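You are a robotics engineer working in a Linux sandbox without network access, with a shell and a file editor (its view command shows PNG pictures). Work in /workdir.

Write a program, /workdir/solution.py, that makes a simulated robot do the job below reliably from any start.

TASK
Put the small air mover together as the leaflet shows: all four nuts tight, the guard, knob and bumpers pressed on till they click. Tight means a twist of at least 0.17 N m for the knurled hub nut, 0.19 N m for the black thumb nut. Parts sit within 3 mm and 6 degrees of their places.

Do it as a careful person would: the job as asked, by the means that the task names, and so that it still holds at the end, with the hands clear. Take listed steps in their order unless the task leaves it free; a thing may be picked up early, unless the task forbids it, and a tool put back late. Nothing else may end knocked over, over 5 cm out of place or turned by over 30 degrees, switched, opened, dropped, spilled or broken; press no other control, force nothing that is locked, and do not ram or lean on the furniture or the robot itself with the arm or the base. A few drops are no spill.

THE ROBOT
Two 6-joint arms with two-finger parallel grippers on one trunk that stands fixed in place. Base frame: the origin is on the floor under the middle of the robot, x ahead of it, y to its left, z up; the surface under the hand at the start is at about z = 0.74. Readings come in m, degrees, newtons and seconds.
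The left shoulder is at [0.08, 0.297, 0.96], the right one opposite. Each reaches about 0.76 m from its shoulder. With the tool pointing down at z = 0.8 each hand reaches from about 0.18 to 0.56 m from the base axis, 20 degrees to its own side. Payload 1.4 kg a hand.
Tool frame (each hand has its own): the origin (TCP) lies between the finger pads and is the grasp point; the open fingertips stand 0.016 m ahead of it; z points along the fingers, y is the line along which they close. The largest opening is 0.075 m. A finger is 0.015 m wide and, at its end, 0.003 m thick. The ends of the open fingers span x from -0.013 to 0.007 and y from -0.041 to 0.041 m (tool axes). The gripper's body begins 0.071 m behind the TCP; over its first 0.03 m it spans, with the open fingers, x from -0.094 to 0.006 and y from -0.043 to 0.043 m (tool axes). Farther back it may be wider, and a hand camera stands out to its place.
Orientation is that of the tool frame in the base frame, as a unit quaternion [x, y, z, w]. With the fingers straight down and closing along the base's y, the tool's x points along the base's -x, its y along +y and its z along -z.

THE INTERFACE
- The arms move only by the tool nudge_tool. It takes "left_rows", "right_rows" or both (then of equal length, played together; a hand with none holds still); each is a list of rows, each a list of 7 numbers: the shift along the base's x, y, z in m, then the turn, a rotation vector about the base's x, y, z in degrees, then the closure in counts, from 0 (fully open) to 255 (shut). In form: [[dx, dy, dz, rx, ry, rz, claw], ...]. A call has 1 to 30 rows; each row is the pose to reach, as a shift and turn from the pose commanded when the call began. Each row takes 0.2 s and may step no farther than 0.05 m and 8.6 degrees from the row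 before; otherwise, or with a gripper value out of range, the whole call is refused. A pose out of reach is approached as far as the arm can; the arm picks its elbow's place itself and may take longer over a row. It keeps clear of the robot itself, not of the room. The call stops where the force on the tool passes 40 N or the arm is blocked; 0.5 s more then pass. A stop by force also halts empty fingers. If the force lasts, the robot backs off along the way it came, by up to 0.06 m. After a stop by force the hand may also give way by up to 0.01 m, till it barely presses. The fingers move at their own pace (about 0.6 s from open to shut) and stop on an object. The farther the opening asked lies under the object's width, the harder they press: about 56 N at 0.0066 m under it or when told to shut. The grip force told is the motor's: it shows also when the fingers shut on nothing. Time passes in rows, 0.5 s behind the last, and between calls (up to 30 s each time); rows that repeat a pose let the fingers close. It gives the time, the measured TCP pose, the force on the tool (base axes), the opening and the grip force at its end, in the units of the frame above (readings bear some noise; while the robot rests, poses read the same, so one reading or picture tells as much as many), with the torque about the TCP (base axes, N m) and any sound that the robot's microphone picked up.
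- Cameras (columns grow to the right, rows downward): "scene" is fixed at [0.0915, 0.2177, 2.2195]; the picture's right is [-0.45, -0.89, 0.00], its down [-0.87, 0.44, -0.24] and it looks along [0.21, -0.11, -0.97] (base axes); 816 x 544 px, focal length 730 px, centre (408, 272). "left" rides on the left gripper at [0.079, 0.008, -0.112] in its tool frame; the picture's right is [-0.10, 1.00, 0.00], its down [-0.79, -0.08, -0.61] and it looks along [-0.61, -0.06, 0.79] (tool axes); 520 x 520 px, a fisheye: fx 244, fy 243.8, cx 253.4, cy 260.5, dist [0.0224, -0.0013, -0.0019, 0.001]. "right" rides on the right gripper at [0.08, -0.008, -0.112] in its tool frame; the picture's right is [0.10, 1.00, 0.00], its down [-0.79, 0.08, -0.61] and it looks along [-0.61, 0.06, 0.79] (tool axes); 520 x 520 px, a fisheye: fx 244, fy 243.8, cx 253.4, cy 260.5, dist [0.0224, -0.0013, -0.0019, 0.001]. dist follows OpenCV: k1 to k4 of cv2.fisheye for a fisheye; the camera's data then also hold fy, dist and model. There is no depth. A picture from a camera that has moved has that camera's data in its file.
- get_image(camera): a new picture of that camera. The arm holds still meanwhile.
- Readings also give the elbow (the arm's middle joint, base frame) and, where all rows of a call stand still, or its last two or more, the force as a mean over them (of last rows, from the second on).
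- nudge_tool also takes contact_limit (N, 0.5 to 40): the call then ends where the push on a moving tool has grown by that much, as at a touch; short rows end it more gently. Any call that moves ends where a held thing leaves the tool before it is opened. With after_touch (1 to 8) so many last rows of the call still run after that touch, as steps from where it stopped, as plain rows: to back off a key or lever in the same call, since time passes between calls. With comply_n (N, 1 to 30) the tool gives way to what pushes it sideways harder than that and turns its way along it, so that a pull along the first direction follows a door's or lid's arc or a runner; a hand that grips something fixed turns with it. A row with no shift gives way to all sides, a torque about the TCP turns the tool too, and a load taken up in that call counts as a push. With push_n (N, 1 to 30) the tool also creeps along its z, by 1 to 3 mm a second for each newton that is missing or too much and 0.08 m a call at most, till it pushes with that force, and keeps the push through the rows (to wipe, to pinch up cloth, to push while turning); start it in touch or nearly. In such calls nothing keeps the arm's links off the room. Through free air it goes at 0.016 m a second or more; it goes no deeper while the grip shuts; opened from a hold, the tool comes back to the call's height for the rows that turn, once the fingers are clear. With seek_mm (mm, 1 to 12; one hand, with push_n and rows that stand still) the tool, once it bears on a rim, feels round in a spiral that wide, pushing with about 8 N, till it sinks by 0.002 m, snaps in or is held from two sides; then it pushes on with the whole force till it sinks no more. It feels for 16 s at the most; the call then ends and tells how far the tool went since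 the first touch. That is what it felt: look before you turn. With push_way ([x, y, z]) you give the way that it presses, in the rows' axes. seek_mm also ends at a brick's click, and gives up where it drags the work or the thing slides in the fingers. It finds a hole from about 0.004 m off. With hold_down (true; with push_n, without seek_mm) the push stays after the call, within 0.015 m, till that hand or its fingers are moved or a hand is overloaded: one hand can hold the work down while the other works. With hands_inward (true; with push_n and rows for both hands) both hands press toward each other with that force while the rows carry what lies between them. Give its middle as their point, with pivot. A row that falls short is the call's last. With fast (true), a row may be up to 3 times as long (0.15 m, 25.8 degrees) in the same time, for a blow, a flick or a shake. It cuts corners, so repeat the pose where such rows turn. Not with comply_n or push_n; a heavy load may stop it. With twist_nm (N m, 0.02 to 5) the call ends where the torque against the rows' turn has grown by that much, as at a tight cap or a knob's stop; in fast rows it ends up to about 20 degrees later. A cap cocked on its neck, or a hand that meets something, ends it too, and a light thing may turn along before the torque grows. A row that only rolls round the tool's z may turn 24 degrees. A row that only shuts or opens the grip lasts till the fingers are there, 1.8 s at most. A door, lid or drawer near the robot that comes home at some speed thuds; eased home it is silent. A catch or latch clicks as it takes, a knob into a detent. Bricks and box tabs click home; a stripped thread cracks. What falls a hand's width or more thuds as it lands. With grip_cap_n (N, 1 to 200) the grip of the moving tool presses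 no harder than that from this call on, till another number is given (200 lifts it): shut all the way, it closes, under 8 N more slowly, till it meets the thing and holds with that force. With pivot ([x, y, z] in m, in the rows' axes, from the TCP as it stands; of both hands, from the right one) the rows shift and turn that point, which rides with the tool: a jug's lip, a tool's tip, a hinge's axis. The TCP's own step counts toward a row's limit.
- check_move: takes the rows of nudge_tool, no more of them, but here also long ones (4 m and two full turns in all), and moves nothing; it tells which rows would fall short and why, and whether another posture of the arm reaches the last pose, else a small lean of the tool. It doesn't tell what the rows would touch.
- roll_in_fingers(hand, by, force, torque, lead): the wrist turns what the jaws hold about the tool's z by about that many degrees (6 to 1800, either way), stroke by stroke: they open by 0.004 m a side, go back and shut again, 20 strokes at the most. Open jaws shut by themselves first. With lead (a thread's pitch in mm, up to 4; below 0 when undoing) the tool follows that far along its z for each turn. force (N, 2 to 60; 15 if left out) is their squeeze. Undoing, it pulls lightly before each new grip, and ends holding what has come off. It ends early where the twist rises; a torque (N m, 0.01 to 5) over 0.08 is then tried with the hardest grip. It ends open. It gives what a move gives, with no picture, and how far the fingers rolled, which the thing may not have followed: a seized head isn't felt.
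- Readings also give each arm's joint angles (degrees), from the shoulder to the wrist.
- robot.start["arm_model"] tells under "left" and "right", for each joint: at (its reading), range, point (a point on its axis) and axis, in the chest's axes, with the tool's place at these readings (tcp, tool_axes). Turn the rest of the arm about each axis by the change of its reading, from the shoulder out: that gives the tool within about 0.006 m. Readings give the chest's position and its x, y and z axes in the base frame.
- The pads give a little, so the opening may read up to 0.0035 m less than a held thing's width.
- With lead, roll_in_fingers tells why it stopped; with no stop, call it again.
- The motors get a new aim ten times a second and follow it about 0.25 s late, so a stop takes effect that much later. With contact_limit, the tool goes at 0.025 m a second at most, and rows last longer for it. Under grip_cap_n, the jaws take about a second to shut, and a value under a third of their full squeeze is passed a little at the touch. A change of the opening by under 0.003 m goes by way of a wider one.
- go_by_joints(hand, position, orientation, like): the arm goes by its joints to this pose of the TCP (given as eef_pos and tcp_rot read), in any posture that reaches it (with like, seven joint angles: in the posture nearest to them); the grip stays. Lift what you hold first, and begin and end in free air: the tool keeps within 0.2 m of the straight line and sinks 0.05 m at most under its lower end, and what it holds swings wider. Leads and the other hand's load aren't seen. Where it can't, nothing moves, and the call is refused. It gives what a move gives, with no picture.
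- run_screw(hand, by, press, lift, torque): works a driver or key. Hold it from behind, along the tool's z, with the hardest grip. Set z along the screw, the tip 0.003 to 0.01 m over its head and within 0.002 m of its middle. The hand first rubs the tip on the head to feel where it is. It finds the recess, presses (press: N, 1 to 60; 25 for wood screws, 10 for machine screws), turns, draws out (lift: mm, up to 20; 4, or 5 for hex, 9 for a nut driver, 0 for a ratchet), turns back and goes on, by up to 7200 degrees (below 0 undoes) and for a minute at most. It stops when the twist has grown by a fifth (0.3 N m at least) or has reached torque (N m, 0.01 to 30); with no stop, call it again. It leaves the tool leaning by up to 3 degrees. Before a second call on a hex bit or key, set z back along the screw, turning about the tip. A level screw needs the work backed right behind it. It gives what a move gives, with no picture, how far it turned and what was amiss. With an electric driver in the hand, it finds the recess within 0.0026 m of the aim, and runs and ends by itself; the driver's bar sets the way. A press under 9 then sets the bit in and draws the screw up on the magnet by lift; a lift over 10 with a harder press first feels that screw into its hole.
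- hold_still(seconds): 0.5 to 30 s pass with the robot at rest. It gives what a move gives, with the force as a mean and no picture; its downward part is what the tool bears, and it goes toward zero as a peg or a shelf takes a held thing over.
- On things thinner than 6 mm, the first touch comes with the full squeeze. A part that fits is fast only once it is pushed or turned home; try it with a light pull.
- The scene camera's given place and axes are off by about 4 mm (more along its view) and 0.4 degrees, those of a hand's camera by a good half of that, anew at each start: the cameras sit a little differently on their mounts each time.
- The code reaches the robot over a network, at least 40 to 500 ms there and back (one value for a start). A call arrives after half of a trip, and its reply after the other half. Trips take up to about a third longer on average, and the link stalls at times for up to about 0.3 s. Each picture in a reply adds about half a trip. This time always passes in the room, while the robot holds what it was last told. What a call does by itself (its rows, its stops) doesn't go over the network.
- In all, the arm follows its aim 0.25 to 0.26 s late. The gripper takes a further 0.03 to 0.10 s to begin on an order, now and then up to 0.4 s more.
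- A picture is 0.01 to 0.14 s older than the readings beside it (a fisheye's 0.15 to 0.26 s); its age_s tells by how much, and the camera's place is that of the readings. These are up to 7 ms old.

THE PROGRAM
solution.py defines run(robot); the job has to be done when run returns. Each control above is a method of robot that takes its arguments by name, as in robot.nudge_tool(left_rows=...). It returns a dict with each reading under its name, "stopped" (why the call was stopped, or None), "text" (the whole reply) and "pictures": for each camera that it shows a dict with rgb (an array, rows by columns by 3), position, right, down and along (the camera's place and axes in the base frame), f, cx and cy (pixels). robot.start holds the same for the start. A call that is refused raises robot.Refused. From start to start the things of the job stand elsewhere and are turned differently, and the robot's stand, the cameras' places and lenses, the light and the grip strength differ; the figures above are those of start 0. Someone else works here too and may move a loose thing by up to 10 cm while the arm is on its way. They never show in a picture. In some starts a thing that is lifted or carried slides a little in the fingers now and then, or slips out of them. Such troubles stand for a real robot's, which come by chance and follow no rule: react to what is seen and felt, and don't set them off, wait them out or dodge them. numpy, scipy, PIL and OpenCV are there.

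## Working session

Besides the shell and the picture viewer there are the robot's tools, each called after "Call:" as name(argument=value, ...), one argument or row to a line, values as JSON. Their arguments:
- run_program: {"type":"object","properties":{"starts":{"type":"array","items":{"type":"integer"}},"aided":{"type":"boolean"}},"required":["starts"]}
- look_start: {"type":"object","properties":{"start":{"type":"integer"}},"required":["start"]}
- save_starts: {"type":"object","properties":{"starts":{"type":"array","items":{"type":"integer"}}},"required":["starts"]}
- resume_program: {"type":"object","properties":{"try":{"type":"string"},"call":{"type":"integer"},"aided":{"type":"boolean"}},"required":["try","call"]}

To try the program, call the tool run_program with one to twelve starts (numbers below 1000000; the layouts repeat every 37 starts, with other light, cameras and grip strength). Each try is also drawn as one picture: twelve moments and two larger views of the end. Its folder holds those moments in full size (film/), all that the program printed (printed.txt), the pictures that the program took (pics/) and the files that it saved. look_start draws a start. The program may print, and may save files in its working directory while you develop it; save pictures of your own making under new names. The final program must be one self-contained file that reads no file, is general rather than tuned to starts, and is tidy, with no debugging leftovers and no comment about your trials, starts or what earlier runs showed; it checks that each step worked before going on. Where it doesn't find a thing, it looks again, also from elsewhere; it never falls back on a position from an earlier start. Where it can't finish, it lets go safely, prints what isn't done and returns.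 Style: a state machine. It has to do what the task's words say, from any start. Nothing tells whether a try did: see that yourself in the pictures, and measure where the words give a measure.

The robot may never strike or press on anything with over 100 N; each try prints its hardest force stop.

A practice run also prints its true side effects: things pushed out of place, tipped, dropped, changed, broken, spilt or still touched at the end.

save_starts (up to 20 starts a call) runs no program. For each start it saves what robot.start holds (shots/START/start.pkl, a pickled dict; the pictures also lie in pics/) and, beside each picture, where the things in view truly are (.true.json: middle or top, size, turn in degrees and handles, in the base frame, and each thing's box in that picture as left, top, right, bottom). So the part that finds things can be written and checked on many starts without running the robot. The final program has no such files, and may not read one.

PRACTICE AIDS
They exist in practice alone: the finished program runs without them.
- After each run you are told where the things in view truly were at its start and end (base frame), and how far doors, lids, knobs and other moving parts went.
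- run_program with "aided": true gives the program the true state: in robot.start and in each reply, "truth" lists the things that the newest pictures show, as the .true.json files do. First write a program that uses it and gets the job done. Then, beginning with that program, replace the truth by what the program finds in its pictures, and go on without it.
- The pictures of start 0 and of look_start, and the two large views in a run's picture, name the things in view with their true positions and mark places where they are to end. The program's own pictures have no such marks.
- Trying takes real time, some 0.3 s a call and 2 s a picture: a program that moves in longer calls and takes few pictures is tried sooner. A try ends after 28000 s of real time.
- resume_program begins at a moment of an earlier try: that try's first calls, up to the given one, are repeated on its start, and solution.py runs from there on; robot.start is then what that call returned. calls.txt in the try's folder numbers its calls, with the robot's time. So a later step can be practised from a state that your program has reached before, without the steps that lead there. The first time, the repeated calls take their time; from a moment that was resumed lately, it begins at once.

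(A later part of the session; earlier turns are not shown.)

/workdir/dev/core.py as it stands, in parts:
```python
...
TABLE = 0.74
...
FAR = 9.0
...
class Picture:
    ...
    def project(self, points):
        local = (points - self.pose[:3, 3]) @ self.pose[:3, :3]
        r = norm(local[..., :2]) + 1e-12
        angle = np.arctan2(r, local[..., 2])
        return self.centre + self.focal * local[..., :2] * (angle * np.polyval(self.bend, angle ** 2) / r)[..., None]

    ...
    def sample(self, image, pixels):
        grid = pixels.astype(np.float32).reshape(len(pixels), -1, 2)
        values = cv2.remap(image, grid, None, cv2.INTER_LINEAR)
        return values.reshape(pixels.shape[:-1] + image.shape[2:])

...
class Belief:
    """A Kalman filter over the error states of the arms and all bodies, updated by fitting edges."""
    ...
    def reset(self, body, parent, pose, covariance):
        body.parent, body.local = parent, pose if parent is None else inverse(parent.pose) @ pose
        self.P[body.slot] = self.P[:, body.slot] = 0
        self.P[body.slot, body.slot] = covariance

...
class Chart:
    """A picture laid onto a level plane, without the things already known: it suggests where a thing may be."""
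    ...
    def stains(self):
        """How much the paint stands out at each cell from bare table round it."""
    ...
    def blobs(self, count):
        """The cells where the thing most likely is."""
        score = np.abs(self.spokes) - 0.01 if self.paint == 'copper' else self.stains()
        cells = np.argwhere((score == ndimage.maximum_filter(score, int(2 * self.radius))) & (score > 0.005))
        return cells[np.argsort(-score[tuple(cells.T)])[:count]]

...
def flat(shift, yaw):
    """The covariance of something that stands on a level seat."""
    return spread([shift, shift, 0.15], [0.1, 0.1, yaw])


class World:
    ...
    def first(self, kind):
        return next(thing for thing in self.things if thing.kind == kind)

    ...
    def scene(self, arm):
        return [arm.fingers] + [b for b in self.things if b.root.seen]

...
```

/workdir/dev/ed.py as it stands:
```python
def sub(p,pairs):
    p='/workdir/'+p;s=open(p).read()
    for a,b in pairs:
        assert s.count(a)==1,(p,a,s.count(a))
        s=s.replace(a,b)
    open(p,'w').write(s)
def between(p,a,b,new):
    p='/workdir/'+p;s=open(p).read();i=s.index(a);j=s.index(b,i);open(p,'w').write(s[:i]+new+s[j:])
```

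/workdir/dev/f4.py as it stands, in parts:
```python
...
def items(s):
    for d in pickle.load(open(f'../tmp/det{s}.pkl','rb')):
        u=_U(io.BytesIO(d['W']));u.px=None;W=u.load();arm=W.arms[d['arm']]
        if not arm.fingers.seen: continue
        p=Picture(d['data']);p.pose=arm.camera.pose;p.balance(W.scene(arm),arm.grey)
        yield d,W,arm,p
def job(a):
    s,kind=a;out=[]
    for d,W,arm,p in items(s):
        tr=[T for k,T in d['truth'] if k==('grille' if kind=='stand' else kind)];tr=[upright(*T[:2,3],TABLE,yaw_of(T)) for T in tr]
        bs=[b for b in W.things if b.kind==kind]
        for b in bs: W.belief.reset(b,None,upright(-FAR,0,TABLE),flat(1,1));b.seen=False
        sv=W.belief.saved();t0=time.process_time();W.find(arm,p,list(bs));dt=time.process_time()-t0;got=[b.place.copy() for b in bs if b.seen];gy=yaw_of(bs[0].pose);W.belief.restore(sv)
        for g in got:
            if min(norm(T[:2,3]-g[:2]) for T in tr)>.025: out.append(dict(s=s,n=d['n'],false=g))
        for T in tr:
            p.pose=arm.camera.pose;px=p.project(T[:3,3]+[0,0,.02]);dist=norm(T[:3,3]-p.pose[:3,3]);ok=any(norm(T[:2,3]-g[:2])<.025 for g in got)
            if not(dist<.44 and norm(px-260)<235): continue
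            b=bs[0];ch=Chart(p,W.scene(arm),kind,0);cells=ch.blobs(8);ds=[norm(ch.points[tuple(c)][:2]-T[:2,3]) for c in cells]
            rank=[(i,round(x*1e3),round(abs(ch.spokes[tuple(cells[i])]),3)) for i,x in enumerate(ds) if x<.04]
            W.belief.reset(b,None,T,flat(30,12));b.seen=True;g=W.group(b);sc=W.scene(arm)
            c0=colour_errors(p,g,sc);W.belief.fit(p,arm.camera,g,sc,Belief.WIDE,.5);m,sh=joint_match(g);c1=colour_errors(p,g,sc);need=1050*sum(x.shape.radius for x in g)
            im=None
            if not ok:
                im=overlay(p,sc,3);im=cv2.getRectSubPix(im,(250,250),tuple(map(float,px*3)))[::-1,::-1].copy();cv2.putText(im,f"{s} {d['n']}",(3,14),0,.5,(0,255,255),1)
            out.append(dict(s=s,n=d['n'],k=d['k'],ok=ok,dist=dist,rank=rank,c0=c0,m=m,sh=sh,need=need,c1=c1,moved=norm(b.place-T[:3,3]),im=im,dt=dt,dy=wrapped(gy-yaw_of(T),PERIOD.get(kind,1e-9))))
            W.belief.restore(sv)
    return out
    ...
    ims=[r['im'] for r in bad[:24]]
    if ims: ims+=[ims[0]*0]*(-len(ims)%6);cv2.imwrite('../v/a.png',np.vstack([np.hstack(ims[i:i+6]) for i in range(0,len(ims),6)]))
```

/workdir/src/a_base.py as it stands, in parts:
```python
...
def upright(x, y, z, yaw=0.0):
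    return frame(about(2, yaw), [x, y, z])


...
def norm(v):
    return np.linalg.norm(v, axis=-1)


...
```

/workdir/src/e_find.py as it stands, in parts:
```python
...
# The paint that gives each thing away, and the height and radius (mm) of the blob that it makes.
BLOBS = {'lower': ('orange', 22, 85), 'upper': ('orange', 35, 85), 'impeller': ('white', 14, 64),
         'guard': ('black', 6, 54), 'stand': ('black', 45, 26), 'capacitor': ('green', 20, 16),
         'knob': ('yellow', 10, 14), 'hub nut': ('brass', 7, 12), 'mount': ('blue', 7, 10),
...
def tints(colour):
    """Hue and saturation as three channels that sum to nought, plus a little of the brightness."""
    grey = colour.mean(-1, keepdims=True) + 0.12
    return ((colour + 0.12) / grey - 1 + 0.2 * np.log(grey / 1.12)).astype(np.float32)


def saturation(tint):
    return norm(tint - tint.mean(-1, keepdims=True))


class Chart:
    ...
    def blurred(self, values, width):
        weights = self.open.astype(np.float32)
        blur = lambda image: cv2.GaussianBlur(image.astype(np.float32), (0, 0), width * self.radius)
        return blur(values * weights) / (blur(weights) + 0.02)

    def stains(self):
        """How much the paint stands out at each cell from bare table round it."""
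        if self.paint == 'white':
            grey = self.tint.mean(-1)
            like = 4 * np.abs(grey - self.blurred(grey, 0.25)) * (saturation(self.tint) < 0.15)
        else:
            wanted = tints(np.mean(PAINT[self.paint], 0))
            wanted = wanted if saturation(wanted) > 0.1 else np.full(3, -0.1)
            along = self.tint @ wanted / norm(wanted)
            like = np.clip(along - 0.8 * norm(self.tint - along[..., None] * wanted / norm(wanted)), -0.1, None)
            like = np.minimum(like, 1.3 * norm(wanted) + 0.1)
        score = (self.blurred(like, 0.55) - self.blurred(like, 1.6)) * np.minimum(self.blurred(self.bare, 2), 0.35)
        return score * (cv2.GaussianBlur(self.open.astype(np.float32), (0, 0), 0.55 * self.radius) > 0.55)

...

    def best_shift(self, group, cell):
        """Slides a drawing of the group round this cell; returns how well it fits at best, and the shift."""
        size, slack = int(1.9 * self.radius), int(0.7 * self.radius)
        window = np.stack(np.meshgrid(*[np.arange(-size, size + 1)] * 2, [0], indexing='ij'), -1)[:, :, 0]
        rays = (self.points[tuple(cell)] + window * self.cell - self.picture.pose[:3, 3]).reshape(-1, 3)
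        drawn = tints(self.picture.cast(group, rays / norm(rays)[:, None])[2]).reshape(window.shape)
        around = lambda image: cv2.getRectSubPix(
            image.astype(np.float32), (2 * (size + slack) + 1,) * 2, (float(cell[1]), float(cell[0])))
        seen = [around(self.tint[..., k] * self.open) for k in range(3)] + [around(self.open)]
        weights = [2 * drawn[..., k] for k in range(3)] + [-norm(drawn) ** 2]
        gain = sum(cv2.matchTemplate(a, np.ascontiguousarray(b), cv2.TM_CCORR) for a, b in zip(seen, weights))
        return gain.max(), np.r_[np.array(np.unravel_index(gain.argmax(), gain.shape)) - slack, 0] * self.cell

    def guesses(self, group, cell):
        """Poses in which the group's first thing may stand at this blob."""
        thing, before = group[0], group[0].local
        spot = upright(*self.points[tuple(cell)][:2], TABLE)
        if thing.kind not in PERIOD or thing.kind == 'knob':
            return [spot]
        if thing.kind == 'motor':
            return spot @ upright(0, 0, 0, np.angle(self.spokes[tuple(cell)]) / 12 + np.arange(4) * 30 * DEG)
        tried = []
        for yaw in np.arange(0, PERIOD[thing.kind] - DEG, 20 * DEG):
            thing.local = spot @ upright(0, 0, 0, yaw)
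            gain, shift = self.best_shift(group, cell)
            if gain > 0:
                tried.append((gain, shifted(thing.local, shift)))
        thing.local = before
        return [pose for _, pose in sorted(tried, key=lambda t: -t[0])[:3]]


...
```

```bash
cd /workdir/dev; sed -i 's/,round(abs(ch.spokes\[tuple(cells\[i\])\]),3))/)/' f4.py; export OMP_NUM_THREADS=1 OPENBLAS_NUM_THREADS=1; for k in lower upper impeller guard capacitor knob "hub nut" mount nut bumper; do echo "$k: $(python f4.py "$k" | tr '\n' ' ')"; done
```

```text
lower: false [(18, 2, array([ 0.59, -0.07,  0.74]))] 0:.YY.Y 1:YYYYY 2:YY.Y 3:YYYYY 6:YYYYY 8:YYY 10:YYY. 12:YY 13:YY.Y..Y 15:YYYYYYY 18:YY. 19:YYYY cpu 1.0398046646851855 yaw err [0, 0, 0, 0, 0, 0, 0, -1, 0, 0, 0, 0, 1, 1, 1, 1, 0, 0, 0, 0, 0, 1, 1, 0, -1, 0, -1, -1, 0, -2, 0, 0, 0, 0, 0, 0, 0, 0, 0, 0, 1, 0, -1, 0, 0, 0] 
upper: false [(18, 2, array([0.66, 0.22, 0.74]))] 0:YYY 1:Y.Y 2:Y.YYY 3:YYY 6:YYYYYY 8:YY 10:YYY 12: 13:YYYYYYY. 15:YYYY 18:Y 19:Y cpu 0.7552538005384613 yaw err [0, 0, 0, 0, 0, 1, 1, 0, 1, 0, 0, 0, 0, 0, 0, 0, 0, 0, 0, 0, 0, 0, 0, 0, 0, 0, 0, 0, 0, 0, 0, 0, 0, 0, 1, 0] 
impeller: false [] 0:.Y. 1:.YY 2:.Y. 3:.. 6:.Y 8:.Y 10:.. 12:. 13: 15:. 18:.. 19:Y cpu 0.11990753140909094 yaw err [0, 0, 0, 0, 0, 0, 0] 
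guard: false [] 0:YY 1:Y 2:.YY 3:YYY 6:YYY 8:YYY 10:YYY 12:YY 13:.Y 15:YY 18:YYY 19:YYY cpu 0.10299346520000005 yaw err [0, 0, 0, 0, 0, 0, 0, 0, 0, 0, 0, 0, 0, 0, 0, 0, 0, 0, 0, 0, 0, 0, 0, 0, 0, 0, 0, 0] 
capacitor: false [] 0:Y 1:YY 2:YYY 3:YY 6:YY 8:Y 10:YYY 12:YYY 13:Y 15:YY 18:Y. 19:YYY cpu 0.11928615315999998 yaw err [0, 0, 0, 0, 0, 0, 0, 0, 0, 0, 0, 0, 0, 0, 0, 0, 0, 0, 0, 0, 0, 0, 0, 0] 
knob: 
hub nut: 
mount: 
nut: 
bumper: multiprocessing.pool.RemoteTraceback: 
"""
Traceback (most recent call last):
  File "/workdir/dev/f4.py", line 17, in job
    sv=W.belief.saved();t0=time.process_time();W.find(arm,p,list(bs));dt=time.process_time()-t0;got=[b.place.copy() for b in bs if b.seen];gy=yaw_of(bs[0].pose);W.belief.restore(sv)
                                               ~~~~~~^^^^^^^^^^^^^^^^
  File "/workdir/dev/core.py", line 1120, in find
    best = max(best, (self.trial(arm, picture, thing, pose), self.belief.saved()), key=lambda t: t[0])
                      ~~~~~~~~~~^^^^^^^^^^^^^^^^^^^^^^^^^^^
  File "/workdir/dev/core.py", line 1137, in trial
    self.belief.fit(picture, arm.camera, group, bodies, Belief.WIDE[thing.shape.radius < 0.02 or thing.kind == 'motor':], 0.5)
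                                                        ~~~~~~~~~~~^^^^^^^^^^^^^^^^^^^^^^^^^^^^^^^^^^^^^^^^^^^^^^^^^^^^^
TypeError: slice indices must be integers or None or have an __index__ method
"""

The above exception was the direct cause of the following exception:

Traceback (most recent call last):
  File "/workdir/dev/f4.py", line 36, in <module>
    R=sum(Pool(2).map(job,[(s,kind) for s in SS],1),[]);pickle.dump(R,open(f'../tmp/f4_{kind}.pkl','wb'))
          ~~~~~~~~~~~^^^^^^^^^^^^^^^^^^^^^^^^^^^^^^
TypeError: slice indices must be integers or None or have an __index__ method
multiprocessing.pool.RemoteTraceback: 
"""
Traceback (most recent call last):
  File "/workdir/dev/f4.py", line 17, in job
    sv=W.belief.saved();t0=time.process_time();W.find(arm,p,list(bs));dt=time.process_time()-t0;got=[b.place.copy() for b in bs if b.seen];gy=yaw_of(bs[0].pose);W.belief.restore(sv)
                                               ~~~~~~^^^^^^^^^^^^^^^^
  File "/workdir/dev/core.py", line 1120, in find
    best = max(best, (self.trial(arm, picture, thing, pose), self.belief.saved()), key=lambda t: t[0])
                      ~~~~~~~~~~^^^^^^^^^^^^^^^^^^^^^^^^^^^
  File "/workdir/dev/core.py", line 1137, in trial
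    self.belief.fit(picture, arm.camera, group, bodies, Belief.WIDE[thing.shape.radius < 0.02 or thing.kind == 'motor':], 0.5)
                                                        ~~~~~~~~~~~^^^^^^^^^^^^^^^^^^^^^^^^^^^^^^^^^^^^^^^^^^^^^^^^^^^^^
TypeError: slice indices must be integers or None or have an __index__ method
"""

The above exception was the direct cause of the following exception:

Traceback (most recent call last):
  File "/workdir/dev/f4.py", line 36, in <module>
    R=sum(Pool(2).map(job,[(s,kind) for s in SS],1),[]);pickle.dump(R,open(f'../tmp/f4_{kind}.pkl','wb'))
          ~~~~~~~~~~~^^^^^^^^^^^^^^^^^^^^^^^^^^^^^^
TypeError: slice indices must be integers or None or have an __index__ method
multiprocessing.pool.RemoteTraceback: 
"""
Traceback (most recent call last):
  File "/workdir/dev/f4.py", line 17, in job
    sv=W.belief.saved();t0=time.process_time();W.find(arm,p,list(bs));dt=time.process_time()-t0;got=[b.place.copy() for b in bs if b.seen];gy=yaw_of(bs[0].pose);W.belief.restore(sv)
                                               ~~~~~~^^^^^^^^^^^^^^^^
  File "/workdir/dev/core.py", line 1120, in find
    best = max(best, (self.trial(arm, picture, thing, pose), self.belief.saved()), key=lambda t: t[0])
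                      ~~~~~~~~~~^^^^^^^^^^^^^^^^^^^^^^^^^^^
  File "/workdir/dev/core.py", line 1137, in trial
    self.belief.fit(picture, arm.camera, group, bodies, Belief.WIDE[thing.shape.radius < 0.02 or thing.kind == 'motor':], 0.5)
                                                        ~~~~~~~~~~~^^^^^^^^^^^^^^^^^^^^^^^^^^^^^^^^^^^^^^^^^^^^^^^^^^^^^
TypeError: slice indices must be integers or None or have an __index__ method
"""

The above exception was the direct cause of the following exception:

Traceback (most recent call last):
  File "/workdir/dev/f4.py", line 36, in <module>
    R=sum(Pool(2).map(job,[(s,kind) for s in SS],1),[]);pickle.dump(R,open(f'../tmp/f4_{kind}.pkl','wb'))
          ~~~~~~~~~~~^^^^^^^^^^^^^^^^^^^^^^^^^^^^^^
TypeError: slice indices must be integers or None or have an __index__ method
multiprocessing.pool.RemoteTraceback: 
"""
Traceback (most recent call last):
  File "/workdir/dev/f4.py", line 17, in job
    sv=W.belief.saved();t0=time.process_time();W.find(arm,p,list(bs));dt=time.process_time()-t0;got=[b.place.copy() for b in bs if b.seen];gy=yaw_of(bs[0].pose);W.belief.restore(sv)
                                               ~~~~~~^^^^^^^^^^^^^^^^
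  File "/workdir/dev/core.py", line 1120, in find
    best = max(best, (self.trial(arm, picture, thing, pose), self.belief.saved()), key=lambda t: t[0])
                      ~~~~~~~~~~^^^^^^^^^^^^^^^^^^^^^^^^^^^
  File "/workdir/dev/core.py", line 1137, in trial
    self.belief.fit(picture, arm.camera, group, bodies, Belief.WIDE[thing.shape.radius < 0.02 or thing.kind == 'motor':], 0.5)
                                                        ~~~~~~~~~~~^^^^^^^^^^^^^^^^^^^^^^^^^^^^^^^^^^^^^^^^^^^^^^^^^^^^^
TypeError: slice indices must be integers or None or have an __index__ method
"""

The above exception was the direct cause of the following exception:

Traceback (most recent call last):
  File "/workdir/dev/f4.py", line 36, in <module>
    R=sum(Pool(2).map(job,[(s,kind) for s in SS],1),[]);pickle.dump(R,open(f'../tmp/f4_{kind}.pkl','wb'))
          ~~~~~~~~~~~^^^^^^^^^^^^^^^^^^^^^^^^^^^^^^
TypeError: slice indices must be integers or None or have an __index__ method
multiprocessing.pool.RemoteTraceback: 
"""
Traceback (most recent call last):
  File "/workdir/dev/f4.py", line 17, in job
    sv=W.belief.saved();t0=time.process_time();W.find(arm,p,list(bs));dt=time.process_time()-t0;got=[b.place.copy() for b in bs if b.seen];gy=yaw_of(bs[0].pose);W.belief.restore(sv)
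                                               ~~~~~~^^^^^^^^^^^^^^^^
  File "/workdir/dev/core.py", line 1120, in find
    best = max(best, (self.trial(arm, picture, thing, pose), self.belief.saved()), key=lambda t: t[0])
                      ~~~~~~~~~~^^^^^^^^^^^^^^^^^^^^^^^^^^^
  File "/workdir/dev/core.py", line 1137, in trial
    self.belief.fit(picture, arm.camera, group, bodies, Belief.WIDE[thing.shape.radius < 0.02 or thing.kind == 'motor':], 0.5)
                                                        ~~~~~~~~~~~^^^^^^^^^^^^^^^^^^^^^^^^^^^^^^^^^^^^^^^^^^^^^^^^^^^^^
TypeError: slice indices must be integers or None or have an __index__ method
"""

The above exception was the direct cause of the following exception:

Traceback (most recent call last):
  File "/workdir/dev/f4.py", line 36, in <module>
    R=sum(Pool(2).map(job,[(s,kind) for s in SS],1),[]);pickle.dump(R,open(f'../tmp/f4_{kind}.pkl','wb'))
          ~~~~~~~~~~~^^^^^^^^^^^^^^^^^^^^^^^^^^^^^^
TypeError: slice indices must be integers or None or have an __index__ method
```

```bash
cd /workdir/dev; export OMP_NUM_THREADS=1 OPENBLAS_NUM_THREADS=1; python f4.py stand v
```

```text
false []
0:Y.Y 1:.Y. 2:. 3:Y. 6:. 8:Y 10:. 12:Y 13: 15:.Y 18:Y 19:Y cpu 0.29909642899999994
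yaw err [0, 0, -1, 0, 0, 0, 0, 0, 0]
0 #20 d0.39 [] c0[0.18 0.01] m0.83/76>88 c1[0.18 0.05] mv7
1 #16 d0.27 [(6, 37)] c0[0.19 0.01] m0.76/140>88 c1[0.19 0.07] mv6
1 #20 d0.38 [(4, 6)] c0[0.19 0.07] m0.79/173>88 c1[0.18 0.15] mv5
2 #18 d0.32 [(6, 7)] c0[0.24 0.05] m0.80/161>88 c1[0.23 0.02] mv2
6 #18 d0.35 [(1, 7)] c0[0.16 0.09] m0.84/132>88 c1[0.16 0.09] mv2
10 #17 d0.35 [(1, 5)] c0[0.2  0.07] m0.80/173>88 c1[0.19 0.06] mv5
15 #17 d0.41 [] c0[0.04 0.16] m0.84/77>88 c1[0.04 0.17] mv3
```

```bash
cd /workdir/dev; python - <<'E' && python build.py && export OMP_NUM_THREADS=1 OPENBLAS_NUM_THREADS=1 && python f4.py stand v 2>&1 | tail -12 && python f4.py impeller v 2>&1 | tail -22
from ed import *
sub('src/f_world.py',[("""        self.belief.fit(picture, arm.camera, group, bodies, Belief.WIDE[thing.shape.radius < 0.02 or thing.kind == 'motor':], 0.5)
""","""        well_placed = thing.shape.radius < 0.02 or thing.kind == 'motor'
        self.belief.fit(picture, arm.camera, group, bodies, Belief.WIDE[int(well_placed):], 0.5)
""")])
sub('src/e_find.py',[("'stand': ('black', 45, 26)","'stand': ('wood', 12, 22)")])
E
```

```text
false []
0:Y.Y 1:.YY 2:. 3:Y. 6:Y 8:Y 10:Y 12:Y 13: 15:.Y 18:Y 19:Y cpu 0.4218845891764705
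yaw err [0, 0, -1, 0, 0, 0, 0, 0, 0, 0, 0, 0]
0 #20 d0.39 [(0, 9)] c0[0.18 0.01] m0.83/76>88 c1[0.18 0.05] mv7
1 #16 d0.27 [(2, 13)] c0[0.19 0.01] m0.76/140>88 c1[0.19 0.07] mv6
2 #18 d0.32 [(3, 13)] c0[0.24 0.05] m0.80/161>88 c1[0.23 0.02] mv2
15 #17 d0.41 [(2, 26)] c0[0.04 0.16] m0.84/77>88 c1[0.04 0.17] mv3
false []
0:.Y. 1:.YY 2:.Y. 3:.. 6:.Y 8:.Y 10:.. 12:. 13: 15:. 18:.. 19:Y cpu 0.11162979377272735
yaw err [0, 0, 0, 0, 0, 0, 0]
0 #5 d0.40 [] c0[0.06 0.06] m0.82/233>73 c1[0.06 0.08] mv2
0 #20 d0.39 [] c0[0.06 0.01] m0.80/195>73 c1[0.06 0.03] mv7
1 #16 d0.28 [] c0[0.04 0.13] m0.77/201>73 c1[0.04 0.13] mv6
2 #18 d0.33 [] c0[0.03 0.04] m0.84/232>73 c1[0.03 0.06] mv3
2 #39 d0.41 [] c0[0.05 0.08] m0.85/226>73 c1[0.05 0.05] mv3
3 #20 d0.31 [] c0[0.04 0.04] m0.81/220>73 c1[0.04 0.03] mv2
3 #22 d0.35 [] c0[0.04 0.01] m0.81/232>73 c1[0.04 0.01] mv1
6 #18 d0.36 [] c0[0.05 0.09] m0.83/236>73 c1[0.05 0.08] mv2
8 #18 d0.33 [] c0[0.04 0.03] m0.80/234>73 c1[0.04 0.02] mv3
10 #17 d0.32 [] c0[0.04 0.04] m0.79/232>73 c1[0.05 0.03] mv5
10 #19 d0.44 [(1, 35)] c0[0.05 0.05] m0.78/133>73 c1[0.05 0.06] mv6
12 #16 d0.33 [(0, 35)] c0[0.04 0.08] m0.80/234>73 c1[0.04 0.08] mv8
15 #17 d0.38 [(2, 38)] c0[0.06 0.08] m0.82/224>73 c1[0.06 0.07] mv4
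18 #17 d0.32 [] c0[0.05 0.04] m0.80/233>73 c1[0.05 0.02] mv3
18 #19 d0.43 [] c0[0.04 0.06] m0.82/143>73 c1[0.04 0.05] mv4
```

```bash
cd /workdir/dev; cat > f5.py <<'E'
from f4 import *
kind=sys.argv[1];ims=[]
for s,n in eval(sys.argv[2]):
    for d,W,arm,p in items(s):
        if d['n']!=n: continue
        T=[T for k,T in d['truth'] if k==('grille' if kind=='stand' else kind)][0];b=W.first(kind);print(s,n,b.seen,end=' ');W.belief.reset(b,None,upright(-FAR,0,TABLE),flat(1,1));b.seen=False
        ch=Chart(p,W.scene(arm),kind,0);sc=ch.stains();rgb=p.sample(p.rgb,p.project(ch.points))[...,::-1]*(.3+.7*ch.open[...,None])
        im=np.vstack([rgb,np.repeat(np.clip(128+sc/abs(sc).max()*127,0,255)[...,None],3,-1)]).astype(np.uint8);k=370/im.shape[1];im=cv2.resize(im,None,fx=k,fy=k)
        for i,c in enumerate(ch.blobs(5)): cv2.putText(im,str(i),(int(c[1]*k)-4,int(c[0]*k)+4),0,.5,(0,0,255),2)
        print(sc.max());ims.append(im)
cv2.imwrite('../v/a.png',np.hstack(ims))
E
export OMP_NUM_THREADS=1 OPENBLAS_NUM_THREADS=1; python f5.py impeller "[(3,20),(2,18),(10,17),(18,17)]" 2>&1 | tail
```

```text
3 20 True 0.042030472
2 18 True 0.024245169
10 17 False 0.01730063
18 17 False 0.023140753
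```

View /workdir/v/a.png

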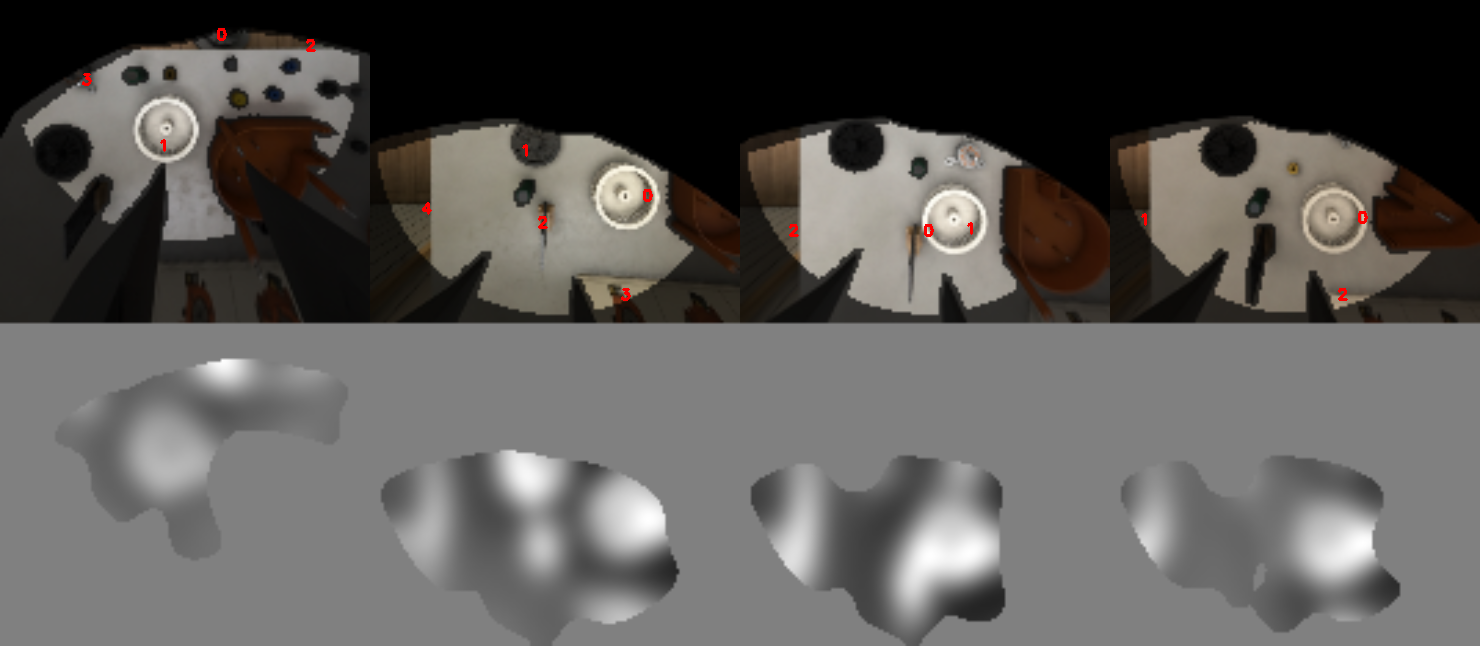

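```bash
cd /workdir/dev; python - <<'E' && python build.py && export OMP_NUM_THREADS=1 OPENBLAS_NUM_THREADS=1 && python f4.py impeller v 2>&1 | tail -12; for k in knob "hub nut" mount nut bumper; do echo "$k: $(python f4.py "$k" 2>&1 | head -2 | tr '\n' ' ')"; done
from ed import *
sub('src/e_find.py',[("'impeller': ('white', 14, 64)","'impeller': ('white', 28, 25)")])
between('src/e_find.py','    def stains(self','    def best_shift','''    def ringed(self, values, radius, waves=0):
        """The mean of the values on a ring round each cell, weighted by so many waves along the ring."""
        size = int(radius / self.cell) + 3
        x, y = np.mgrid[-size:size + 1, -size:size + 1] * self.cell
        ring = np.exp(1j * waves * np.arctan2(y, x)) * (np.abs(np.hypot(x, y) - radius) < 4.5 * MM)
        return signal.fftconvolve(values * self.open, ring / np.abs(ring).sum(), 'same')

    def spokes(self):
        """How clearly the motor's twelve copper bars stand round each cell; the phase tells how they are turned."""
        return self.ringed(np.clip(self.tint[..., 0] - self.tint[..., 2], -0.1, 0.3), 16.5 * MM, 12)

    def rims(self):
        """How clearly the impeller's bright rim runs round each cell."""
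        grey = self.tint.mean(-1)
        return self.ringed(np.clip(grey - self.blurred(grey, 0.4), -0.04, 0.04), 61 * MM).real

    def stains(self):
        """How much the paint stands out at each cell from bare table round it."""
        wanted = tints(np.mean(PAINT[self.paint], 0))
        wanted = wanted if saturation(wanted) > 0.1 else np.full(3, -0.1)
        along = self.tint @ wanted / norm(wanted)
        like = np.clip(along - 0.8 * norm(self.tint - along[..., None] * wanted / norm(wanted)), -0.1, None)
        like = np.minimum(like, 1.3 * norm(wanted) + 0.1)
        score = (self.blurred(like, 0.55) - self.blurred(like, 1.6)) * np.minimum(self.blurred(self.bare, 2), 0.35)
        return score * (cv2.GaussianBlur(self.open.astype(np.float32), (0, 0), 0.55 * self.radius) > 0.55)

    def blobs(self, count):
        """The cells where the thing most likely is."""
        if self.paint == 'copper':
            score = np.abs(self.spokes()) / 3
        else:
            score = self.rims() / 2 if self.paint == 'white' else self.stains()
        cells = np.argwhere((score == ndimage.maximum_filter(score, int(2 * self.radius))) & (score > 0.005))
        return cells[np.argsort(-score[tuple(cells.T)])[:count]]

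''')
sub('src/e_find.py',[("self.spokes[tuple(cell)]","self.spokes()[tuple(cell)]")])
E
```

```text
false []
0:YYY 1:YYY 2:YYY 3:YY 6:YY 8:YY 10:YY 12:Y 13: 15:Y 18:YY 19:Y cpu 0.12292035063636372
yaw err [0, 0, 0, 0, 0, 0, 0, 0, 0, 0, 0, 0, 0, 0, 0, 0, 0, 0, 0, 0, 0, 0]
knob: false [] 0:YY 1:YYY.Y 2:YYYYYYYYY 3:YYYYY 6:YYYY.YYY 8:YYY 10:YYYYYY 12:YY 13:YYYYYYYYY 15:YYYYYYYY 18:YYY 19:YY cpu 0.12355740046774193 
hub nut: false [] 0:Y. 1:Y.Y 2:YYYYYYY 3:.Y 6:YY 8:Y. 10:.Y.YY. 12:Y 13:YY 15:..YY 18:.YY 19:Y. cpu 0.150016706361111 
mount: false [(0, 3, array([0.42, 0.23, 0.74])), (0, 9, array([0.33, 0.49, 0.74])), (0, 9, array([0.42, 0.23, 0.74])), (0, 11, array([0.33, 0.49, 0.74])), (0, 11, array([0.42, 0.23, 0.74])), (0, 14, array([0.42, 0.24, 0.74])), (0, 16, array([0.42, 0.23, 0.74])), (0, 25, array([0.42, 0.24, 0.74])), (1, 3, array([0.35, 0.11, 0.74])), (1, 7, array([0.35, 0.11, 0.74])), (1, 7, array([0.27, 0.3 , 0.74])), (1, 12, array([0.35, 0.1 , 0.74])), (1, 14, array([0.35, 0.1 , 0.74])), (1, 14, array([0.27, 0.3 , 0.74])), (1, 23, array([0.27, 0.3 , 0.74])), (1, 23, array([0.35, 0.1 , 0.74])), (2, 3, array([0.44, 0.11, 0.74])), (2, 5, array([0.44, 0.11, 0.74])), (2, 7, array([0.48, 0.36, 0.74])), (2, 9, array([0.44, 0.11, 0.74])), (2, 9, array([0.48, 0.36, 0.74])), (2, 11, array([0.48, 0.36, 0.74])), (2, 14, array([0.44, 0.11, 0.74])), (2, 16, array([0.43, 0.11, 0.74])), (2, 27, array([0.43, 0.11, 0.74])), (2, 29, array([0.43, 0.11, 0.74])), (2, 29, array([0.48, 0.37, 0.74])), (2, 31, array([0.48, 0.37, 0.74])), (2, 33, array([0.48, 0.37, 0.74])), (2, 33, array([0.43, 0.11, 0.74])), (2, 35, array([0.43, 0.11, 0.74])), (2, 35, array([0.48, 0.37, 0.74])), (2, 37, array([0.43, 0.11, 0.74])), (3, 3, array([ 0.36, -0.09,  0.74])), (3, 3, array([ 0.3 , -0.05,  0.74])),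 (3, 5, array([ 0.36, -0.09,  0.74])), (3, 5, array([ 0.3 , -0.05,  0.74])), (3, 9, array([ 0.3 , -0.05,  0.74])), (3, 9, array([ 0.36, -0.09,  0.74])), (3, 14, array([ 0.36, -0.09,  0.74])), (3, 14, array([ 0.3 , -0.06,  0.74])), (3, 20, array([ 0.36, -0.09,  0.74])), (3, 20, array([ 0.3 , -0.06,  0.74])), (3, 25, array([ 0.3 , -0.06,  0.74])), (3, 25, array([ 0.36, -0.09,  0.74])), (3, 27, array([ 0.36, -0.09,  0.74])), (3, 27, array([ 0.3 , -0.06,  0.74])), (3, 35, array([ 0.36, -0.09,  0.74])), (3, 35, array([ 0.3 , -0.06,  0.74])), (3, 37, array([ 0.36, -0.09,  0.74])), (3, 37, array([ 0.3 , -0.06,  0.74])), (6, 7, array([0.65, 0.47, 0.74])), (6, 7, array([0.46, 0.51, 0.74])), (6, 9, array([0.46, 0.51, 0.74])), (6, 9, array([0.64, 0.47, 0.74])), (6, 11, array([0.46, 0.51, 0.74])), (6, 27, array([0.46, 0.51, 0.74])), (6, 29, array([0.46, 0.51, 0.74])), (6, 31, array([0.46, 0.51, 0.74])), (6, 31, array([0.65, 0.47, 0.74])), (6, 33, array([0.46, 0.51, 0.74])), (8, 3, array([0.4 , 0.2 , 0.74])), (8, 9, array([0.4 , 0.37, 0.74])), (8, 9, array([0.4 , 0.2 , 0.74])), (8, 11, array([0.4 , 0.37, 0.74])), (8, 16, array([0.4 , 0.2 , 0.74])), (10, 2, array([0.44, 0.05, 0.74])), (10, 4, array([0.44, 0.06, 0.74])), (10, 6, array([0.65, 0.36, 0.74])), (10, 8, array([0.44, 0.06, 0.74])), (10, 13, array([0.44, 0.06, 0.74])), (10, 15, array([0.44, 0.06, 0.74])), (10, 19, array([0.44, 0.06, 0.74])), (10, 26, array([0.44, 0.06, 0.74])), (10, 28, array([0.65, 0.36, 0.74])), (10, 30, array([0.65, 0.36, 0.74])), (10, 32, array([0.65, 0.36, 0.74])), (10, 32, array([0.44, 0.06, 0.74])), (10, 34, array([0.44, 0.06, 0.74])), (10, 36, array([0.44, 0.06, 0.74])), (10, 38, array([0.65, 0.36, 0.74])), (12, 3, array([0.48, 0.2 , 0.74])), (12, 3, array([0.49, 0.09, 0.74])), (12, 5, array([0.49, 0.09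, 0.74])), (12, 7, array([0.48, 0.19, 0.74])), (12, 7, array([0.48, 0.09, 0.74])), (12, 9, array([0.48, 0.19, 0.74])), (12, 12, array([0.48, 0.19, 0.74])), (12, 14, array([0.49, 0.09, 0.74])), (12, 14, array([0.48, 0.2 , 0.74])), (13, 6, array([0.62, 0.34, 0.74])), (13, 8, array([0.38, 0.29, 0.74])), (13, 10, array([0.38, 0.29, 0.74])), (13, 10, array([0.62, 0.34, 0.74])), (13, 15, array([0.38, 0.29, 0.74])), (13, 22, array([0.38, 0.29, 0.74])), (13, 24, array([0.38, 0.29, 0.74])), (13, 26, array([0.38, 0.29, 0.74])), (13, 26, array([0.62, 0.35, 0.74])), (13, 28, array([0.62, 0.35, 0.74])), (13, 30, array([0.38, 0.29, 0.74])), (13, 30, array([0.62, 0.35, 0.74])), (13, 32, array([0.38, 0.29, 0.74])), (13, 32, array([0.62, 0.35, 0.74])), (13, 38, array([0.62, 0.35, 0.74])), (15, 2, array([0.32, 0.  , 0.74])), (15, 8, array([0.32, 0.  , 0.74])), (15, 8, array([0.38, 0.38, 0.74])), (15, 10, array([0.38, 0.38, 0.74])), (15, 13, array([0.32, 0.01, 0.74])), (15, 15, array([0.33, 0.01, 0.74])), (15, 17, array([0.33, 0.01, 0.74])), (15, 22, array([0.32, 0.01, 0.74])), (15, 22, array([0.38, 0.38, 0.74])), (15, 24, array([0.38, 0.38, 0.74])), (15, 24, array([0.32, 0.01, 0.74])), (15, 26, array([0.38, 0.38, 0.74])), (15, 28, array([0.38, 0.38, 0.74])), (15, 30, array([0.38, 0.38, 0.74])), (15, 32, array([0.32, 0.01, 0.74])), (15, 32, array([0.38, 0.38, 0.74])), (15, 34, array([0.32, 0.01, 0.74])), (18, 2, array([0.42, 0.09, 0.74])), (18, 4, array([0.42, 0.08, 0.74])), (18, 6, array([0.55, 0.34, 0.74])), (18, 8, array([0.42, 0.08, 0.74])), (18, 10, array([0.55, 0.34, 0.74])), (18, 13, array([0.42, 0.08, 0.74])), (18, 15, array([0.42, 0.08, 0.74])), (18, 19, array([0.42, 0.07, 0.74])), (19, 7, array([0.68, 0.5 , 0.74])), (19, 7, array([0.46, 0.37, 0.74])), (19, 9, array([0.46, 0.37, 0.74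])), (19, 11, array([0.46, 0.37, 0.74]))] 0:YYY 1:YYYY 2:YYYYYY 3:YYYYYY 6:YYY.YY 8:YY 10:YY.YYYY 12:YY 13:YYYYY.YYY 15:YYY 18:YYY.Y 19:YY cpu 0.18536124200000006 
nut: false [(0, 3, array([0.36, 0.18, 0.74])), (0, 3, array([0.3 , 0.06, 0.74])), (0, 9, array([0.29, 0.06, 0.74])), (0, 9, array([0.36, 0.18, 0.74])), (0, 14, array([0.36, 0.18, 0.74])), (0, 14, array([0.29, 0.06, 0.74])), (0, 16, array([0.36, 0.18, 0.74])), (0, 16, array([0.29, 0.06, 0.74])), (0, 20, array([0.29, 0.06, 0.74])), (0, 25, array([0.36, 0.18, 0.74])), (0, 25, array([0.29, 0.06, 0.74])), (1, 3, array([0.59, 0.09, 0.74])), (1, 3, array([0.44, 0.09, 0.74])), (1, 5, array([0.59, 0.08, 0.74])), (1, 5, array([0.44, 0.09, 0.74])), (1, 7, array([0.44, 0.1 , 0.74])), (1, 12, array([0.44, 0.09, 0.74])), (1, 14, array([0.44, 0.09, 0.74])), (1, 14, array([0.59, 0.08, 0.74])), (2, 3, array([0.42, 0.28, 0.74])), (2, 3, array([0.4 , 0.04, 0.74])), (2, 9, array([0.39, 0.04, 0.74])), (2, 9, array([0.42, 0.28, 0.74])), (2, 11, array([0.42, 0.28, 0.74])), (2, 14, array([0.39, 0.04, 0.74])), (2, 16, array([0.39, 0.04, 0.74])), (2, 16, array([0.42, 0.28, 0.74])), (2, 20, array([0.39, 0.04, 0.74])), (2, 25, array([0.42, 0.28, 0.74])), (2, 27, array([0.39, 0.04, 0.74])), (2, 27, array([0.42, 0.28, 0.74])), (2, 35, array([0.39, 0.04, 0.74])), (2, 35, array([0.42, 0.28, 0.74])), (2, 37, array([0.42, 0.28, 0.74])), (3, 3, array([0.35, 0.03, 0.74])), (3, 5, array([0.48, 0.1 , 0.74])), (3, 9, array([0.48, 0.1 , 0.74])), (3, 9, array([0.35, 0.03, 0.74])), (3, 14, array([0.35, 0.03, 0.74])), (3, 14, array([0.48, 0.1 , 0.74])), (3, 16, array([0.48, 0.1 , 0.74])), (3, 16, array([0.35, 0.03, 0.74])), (3, 20, array([0.35, 0.03, 0.74])), (3, 25, array([0.35, 0.03, 0.74])), (3, 27, array([0.35, 0.03, 0.74])), (3, 33, array([0.48, 0.1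 , 0.74])), (3, 35, array([0.48, 0.1 , 0.74])), (3, 35, array([0.35, 0.03, 0.74])), (3, 37, array([0.35, 0.03, 0.74])), (3, 37, array([0.48, 0.1 , 0.74])), (3, 39, array([0.48, 0.1 , 0.74])), (6, 3, array([0.59, 0.13, 0.74])), (6, 3, array([0.43, 0.14, 0.74])), (6, 5, array([0.59, 0.12, 0.74])), (6, 7, array([0.59, 0.13, 0.74])), (6, 9, array([0.43, 0.14, 0.74])), (6, 14, array([0.44, 0.14, 0.74])), (6, 16, array([0.44, 0.14, 0.74])), (6, 16, array([0.59, 0.13, 0.74])), (6, 25, array([0.44, 0.14, 0.74])), (6, 27, array([0.44, 0.14, 0.74])), (6, 29, array([0.44, 0.14, 0.74])), (6, 29, array([0.59, 0.13, 0.74])), (6, 33, array([0.59, 0.13, 0.74])), (6, 33, array([0.44, 0.14, 0.74])), (6, 35, array([0.44, 0.14, 0.74])), (6, 35, array([0.59, 0.13, 0.74])), (6, 37, array([0.44, 0.14, 0.74])), (6, 37, array([0.59, 0.13, 0.74])), (6, 39, array([0.59, 0.13, 0.74])), (8, 3, array([0.58, 0.03, 0.74])), (8, 5, array([0.67, 0.15, 0.74])), (8, 5, array([0.58, 0.03, 0.74])), (8, 7, array([0.67, 0.15, 0.74])), (8, 9, array([0.58, 0.03, 0.74])), (8, 16, array([0.67, 0.15, 0.74])), (8, 16, array([0.58, 0.03, 0.74])), (10, 2, array([ 0.39, -0.11,  0.74])), (10, 4, array([ 0.39, -0.1 ,  0.74])), (10, 8, array([0.44, 0.44, 0.74])), (10, 10, array([0.44, 0.44, 0.74])), (10, 13, array([ 0.39, -0.1 ,  0.74])), (10, 19, array([ 0.39, -0.1 ,  0.74])), (10, 24, array([ 0.39, -0.1 ,  0.74])), (10, 26, array([ 0.39, -0.1 ,  0.74])), (10, 26, array([0.44, 0.45, 0.74])), (10, 28, array([0.44, 0.45, 0.74])), (10, 30, array([0.44, 0.45, 0.74])), (10, 32, array([0.44, 0.45, 0.74])), (10, 34, array([ 0.39, -0.1 ,  0.74])), (10, 34, array([0.44, 0.45, 0.74])), (10, 36, array([ 0.39, -0.1 ,  0.74])), (12, 3, array([0.54, 0.27, 0.74])), (12, 3, array([ 0.37, -0.12,  0.74])), (12, 5, array([ 0.38, -0.12,  0.74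])), (12, 7, array([0.54, 0.27, 0.74])), (12, 9, array([0.54, 0.27, 0.74])), (12, 12, array([ 0.37, -0.13,  0.74])), (12, 18, array([ 0.38, -0.12,  0.74])), (13, 4, array([ 0.66, -0.04,  0.74])), (13, 8, array([0.4 , 0.34, 0.74])), (13, 10, array([0.4 , 0.34, 0.74])), (13, 15, array([0.41, 0.35, 0.74])), (13, 22, array([0.41, 0.35, 0.74])), (13, 24, array([0.41, 0.35, 0.74])), (13, 26, array([0.41, 0.35, 0.74])), (13, 28, array([0.41, 0.35, 0.74])), (13, 30, array([0.41, 0.35, 0.74])), (13, 30, array([ 0.66, -0.03,  0.74])), (13, 32, array([0.41, 0.35, 0.74])), (13, 36, array([ 0.67, -0.04,  0.74])), (15, 2, array([0.46, 0.24, 0.74])), (15, 8, array([0.44, 0.25, 0.74])), (15, 8, array([0.37, 0.29, 0.74])), (15, 10, array([0.44, 0.25, 0.74])), (15, 10, array([0.37, 0.29, 0.74])), (15, 15, array([0.45, 0.25, 0.74])), (15, 15, array([0.37, 0.3 , 0.74])), (15, 22, array([0.37, 0.3 , 0.74])), (15, 22, array([0.44, 0.25, 0.74])), (15, 24, array([0.37, 0.3 , 0.74])), (15, 24, array([0.45, 0.25, 0.74])), (15, 26, array([0.37, 0.3 , 0.74])), (15, 26, array([0.45, 0.25, 0.74])), (15, 30, array([0.37, 0.3 , 0.74])), (15, 32, array([0.45, 0.25, 0.74])), (15, 32, array([0.37, 0.3 , 0.74])), (15, 34, array([0.45, 0.25, 0.74])), (15, 38, array([0.82, 0.05, 0.74])), (18, 2, array([ 0.39, -0.08,  0.74])), (18, 2, array([0.39, 0.02, 0.74])), (18, 4, array([ 0.38, -0.09,  0.74])), (18, 8, array([0.39, 0.02, 0.74])), (18, 8, array([ 0.38, -0.09,  0.74])), (18, 13, array([0.39, 0.02, 0.74])), (18, 13, array([ 0.38, -0.09,  0.74])), (18, 15, array([0.39, 0.02, 0.74])), (18, 19, array([0.39, 0.02, 0.74])), (18, 19, array([ 0.38, -0.09,  0.74])), (19, 3, array([0.43, 0.08, 0.74])), (19, 5, array([0.43, 0.08, 0.74])), (19, 7, array([0.49, 0.46, 0.74])), (19, 9, array([0.49, 0.46, 0.74])), (19, 9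, array([0.43, 0.08, 0.74])), (19, 11, array([0.49, 0.46, 0.74])), (19, 14, array([0.43, 0.08, 0.74])), (19, 16, array([0.43, 0.08, 0.74])), (19, 20, array([0.43, 0.08, 0.74]))] 0:YY 1:Y.YY 2:YY.YYYYY 3:YYYY.Y 6:YYYY.Y 8:YYY 10:YYYYYYY 12:YYYY 13:.Y....Y. 15:YYYYYY.Y 18:YYY 19:YY cpu 0.22291110042622952 
bumper: false [(0, 3, array([0.46, 0.18, 0.74])), (0, 9, array([0.46, 0.18, 0.74])), (0, 9, array([0.36, 0.41, 0.74])), (0, 16, array([0.46, 0.18, 0.74])), (0, 25, array([0.46, 0.18, 0.74])), (0, 25, array([0.36, 0.41, 0.74])), (1, 14, array([0.31, 0.34, 0.74])), (1, 23, array([0.31, 0.34, 0.74])), (1, 23, array([ 0.23, -0.04,  0.74])), (2, 11, array([0.36, 0.33, 0.74])), (2, 16, array([0.36, 0.33, 0.74])), (2, 20, array([ 0.41, -0.29,  0.74])), (2, 25, array([0.36, 0.33, 0.74])), (2, 27, array([0.36, 0.33, 0.74])), (2, 35, array([0.36, 0.33, 0.74])), (3, 3, array([0.49, 0.25, 0.74])), (3, 5, array([ 0.3 , -0.18,  0.74])), (3, 9, array([0.49, 0.24, 0.74])), (3, 11, array([0.49, 0.24, 0.74])), (3, 16, array([0.49, 0.24, 0.74])), (3, 25, array([0.49, 0.24, 0.74])), (3, 27, array([0.49, 0.24, 0.74])), (3, 29, array([0.49, 0.24, 0.74])), (3, 35, array([0.49, 0.24, 0.74])), (3, 37, array([ 0.3 , -0.19,  0.74])), (3, 37, array([0.49, 0.24, 0.74])), (6, 9, array([0.47, 0.44, 0.74])), (6, 9, array([0.42, 0.36, 0.74])), (6, 11, array([0.42, 0.36, 0.74])), (6, 11, array([0.47, 0.44, 0.74])), (6, 25, array([0.42, 0.36, 0.74])), (6, 27, array([0.48, 0.44, 0.74])), (6, 27, array([0.42, 0.36, 0.74])), (6, 29, array([0.48, 0.44, 0.74])), (6, 29, array([0.42, 0.36, 0.74])), (6, 33, array([0.48, 0.44, 0.74])), (6, 33, array([0.42, 0.36, 0.74])), (6, 35, array([0.48, 0.44, 0.74])), (6, 35, array([0.42, 0.36, 0.74])), (6, 39, array([0.8 , 0.05, 0.74])), (8, 3, array([ 0.35, -0.02,  0.74])),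 (8, 3, array([0.44, 0.03, 0.74])), (8, 9, array([ 0.35, -0.02,  0.74])), (8, 9, array([0.45, 0.03, 0.74])), (8, 18, array([ 0.69, -0.3 ,  0.74])), (8, 20, array([0.44, 0.03, 0.74])), (8, 20, array([ 0.35, -0.02,  0.74])), (10, 2, array([0.52, 0.24, 0.74])), (10, 2, array([0.41, 0.15, 0.74])), (10, 6, array([0.51, 0.24, 0.74])), (10, 8, array([0.51, 0.24, 0.74])), (10, 8, array([0.41, 0.15, 0.74])), (10, 10, array([0.51, 0.24, 0.74])), (10, 13, array([0.41, 0.15, 0.74])), (10, 15, array([0.52, 0.24, 0.74])), (10, 15, array([0.41, 0.15, 0.74])), (10, 24, array([0.41, 0.15, 0.74])), (10, 26, array([0.51, 0.24, 0.74])), (10, 26, array([0.41, 0.15, 0.74])), (10, 28, array([0.41, 0.15, 0.74])), (10, 28, array([0.51, 0.24, 0.74])), (10, 34, array([0.51, 0.24, 0.74])), (10, 36, array([0.51, 0.24, 0.74])), (10, 36, array([0.41, 0.15, 0.74])), (10, 38, array([0.51, 0.24, 0.74])), (12, 3, array([0.53, 0.21, 0.74])), (12, 7, array([0.53, 0.21, 0.74])), (12, 7, array([0.43, 0.26, 0.74])), (12, 9, array([0.43, 0.26, 0.74])), (12, 9, array([0.53, 0.21, 0.74])), (12, 14, array([0.53, 0.21, 0.74])), (12, 14, array([0.43, 0.26, 0.74])), (13, 2, array([0.54, 0.03, 0.74])), (13, 4, array([0.54, 0.03, 0.74])), (13, 8, array([0.38, 0.1 , 0.74])), (13, 13, array([0.38, 0.11, 0.74])), (13, 13, array([0.54, 0.04, 0.74])), (13, 22, array([0.38, 0.11, 0.74])), (13, 24, array([0.38, 0.11, 0.74])), (13, 30, array([0.54, 0.04, 0.74])), (13, 34, array([0.38, 0.11, 0.74])), (13, 36, array([0.54, 0.04, 0.74])), (15, 2, array([0.48, 0.17, 0.74])), (15, 2, array([0.48, 0.1 , 0.74])), (15, 8, array([0.47, 0.11, 0.74])), (15, 8, array([0.47, 0.18, 0.74])), (15, 10, array([0.47, 0.18, 0.74])), (15, 13, array([0.47, 0.11, 0.74])), (15, 13, array([0.47, 0.18, 0.74])), (15, 15, array([0.47, 0.12, 0.74])), (15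, 15, array([0.48, 0.18, 0.74])), (15, 19, array([ 0.44, -0.25,  0.74])), (15, 22, array([0.47, 0.18, 0.74])), (15, 24, array([0.47, 0.18, 0.74])), (15, 26, array([0.47, 0.18, 0.74])), (15, 26, array([0.47, 0.12, 0.74])), (15, 30, array([0.47, 0.12, 0.74])), (15, 32, array([0.47, 0.18, 0.74])), (15, 34, array([0.47, 0.18, 0.74])), (15, 34, array([0.47, 0.12, 0.74])), (15, 36, array([0.48, 0.18, 0.74])), (18, 2, array([0.5 , 0.11, 0.74])), (18, 2, array([0.48, 0.19, 0.74])), (18, 2, array([0.35, 0.25, 0.74])), (18, 4, array([0.51, 0.09, 0.74])), (18, 8, array([0.51, 0.09, 0.74])), (18, 8, array([0.5 , 0.17, 0.74])), (18, 10, array([0.5 , 0.17, 0.74])), (18, 15, array([0.5 , 0.17, 0.74])), (18, 15, array([0.51, 0.09, 0.74])), (19, 3, array([ 0.41, -0.  ,  0.74])), (19, 3, array([0.44, 0.26, 0.74])), (19, 9, array([ 0.41, -0.  ,  0.74])), (19, 9, array([0.43, 0.26, 0.74])), (19, 11, array([0.43, 0.26, 0.74])), (19, 14, array([ 0.41, -0.  ,  0.74])), (19, 16, array([0.44, 0.26, 0.74])), (19, 20, array([ 0.41, -0.  ,  0.74]))] 0:.. 1:YY 2:YYYY.Y 3:.YYYYY.. 6:.YY.Y.Y 8:YY.Y 10:..YYYY 12:YY 13:.YY.YYY.. 15:YYY..Y 18:.Y 19:YY cpu 0.1948235128928573 
```

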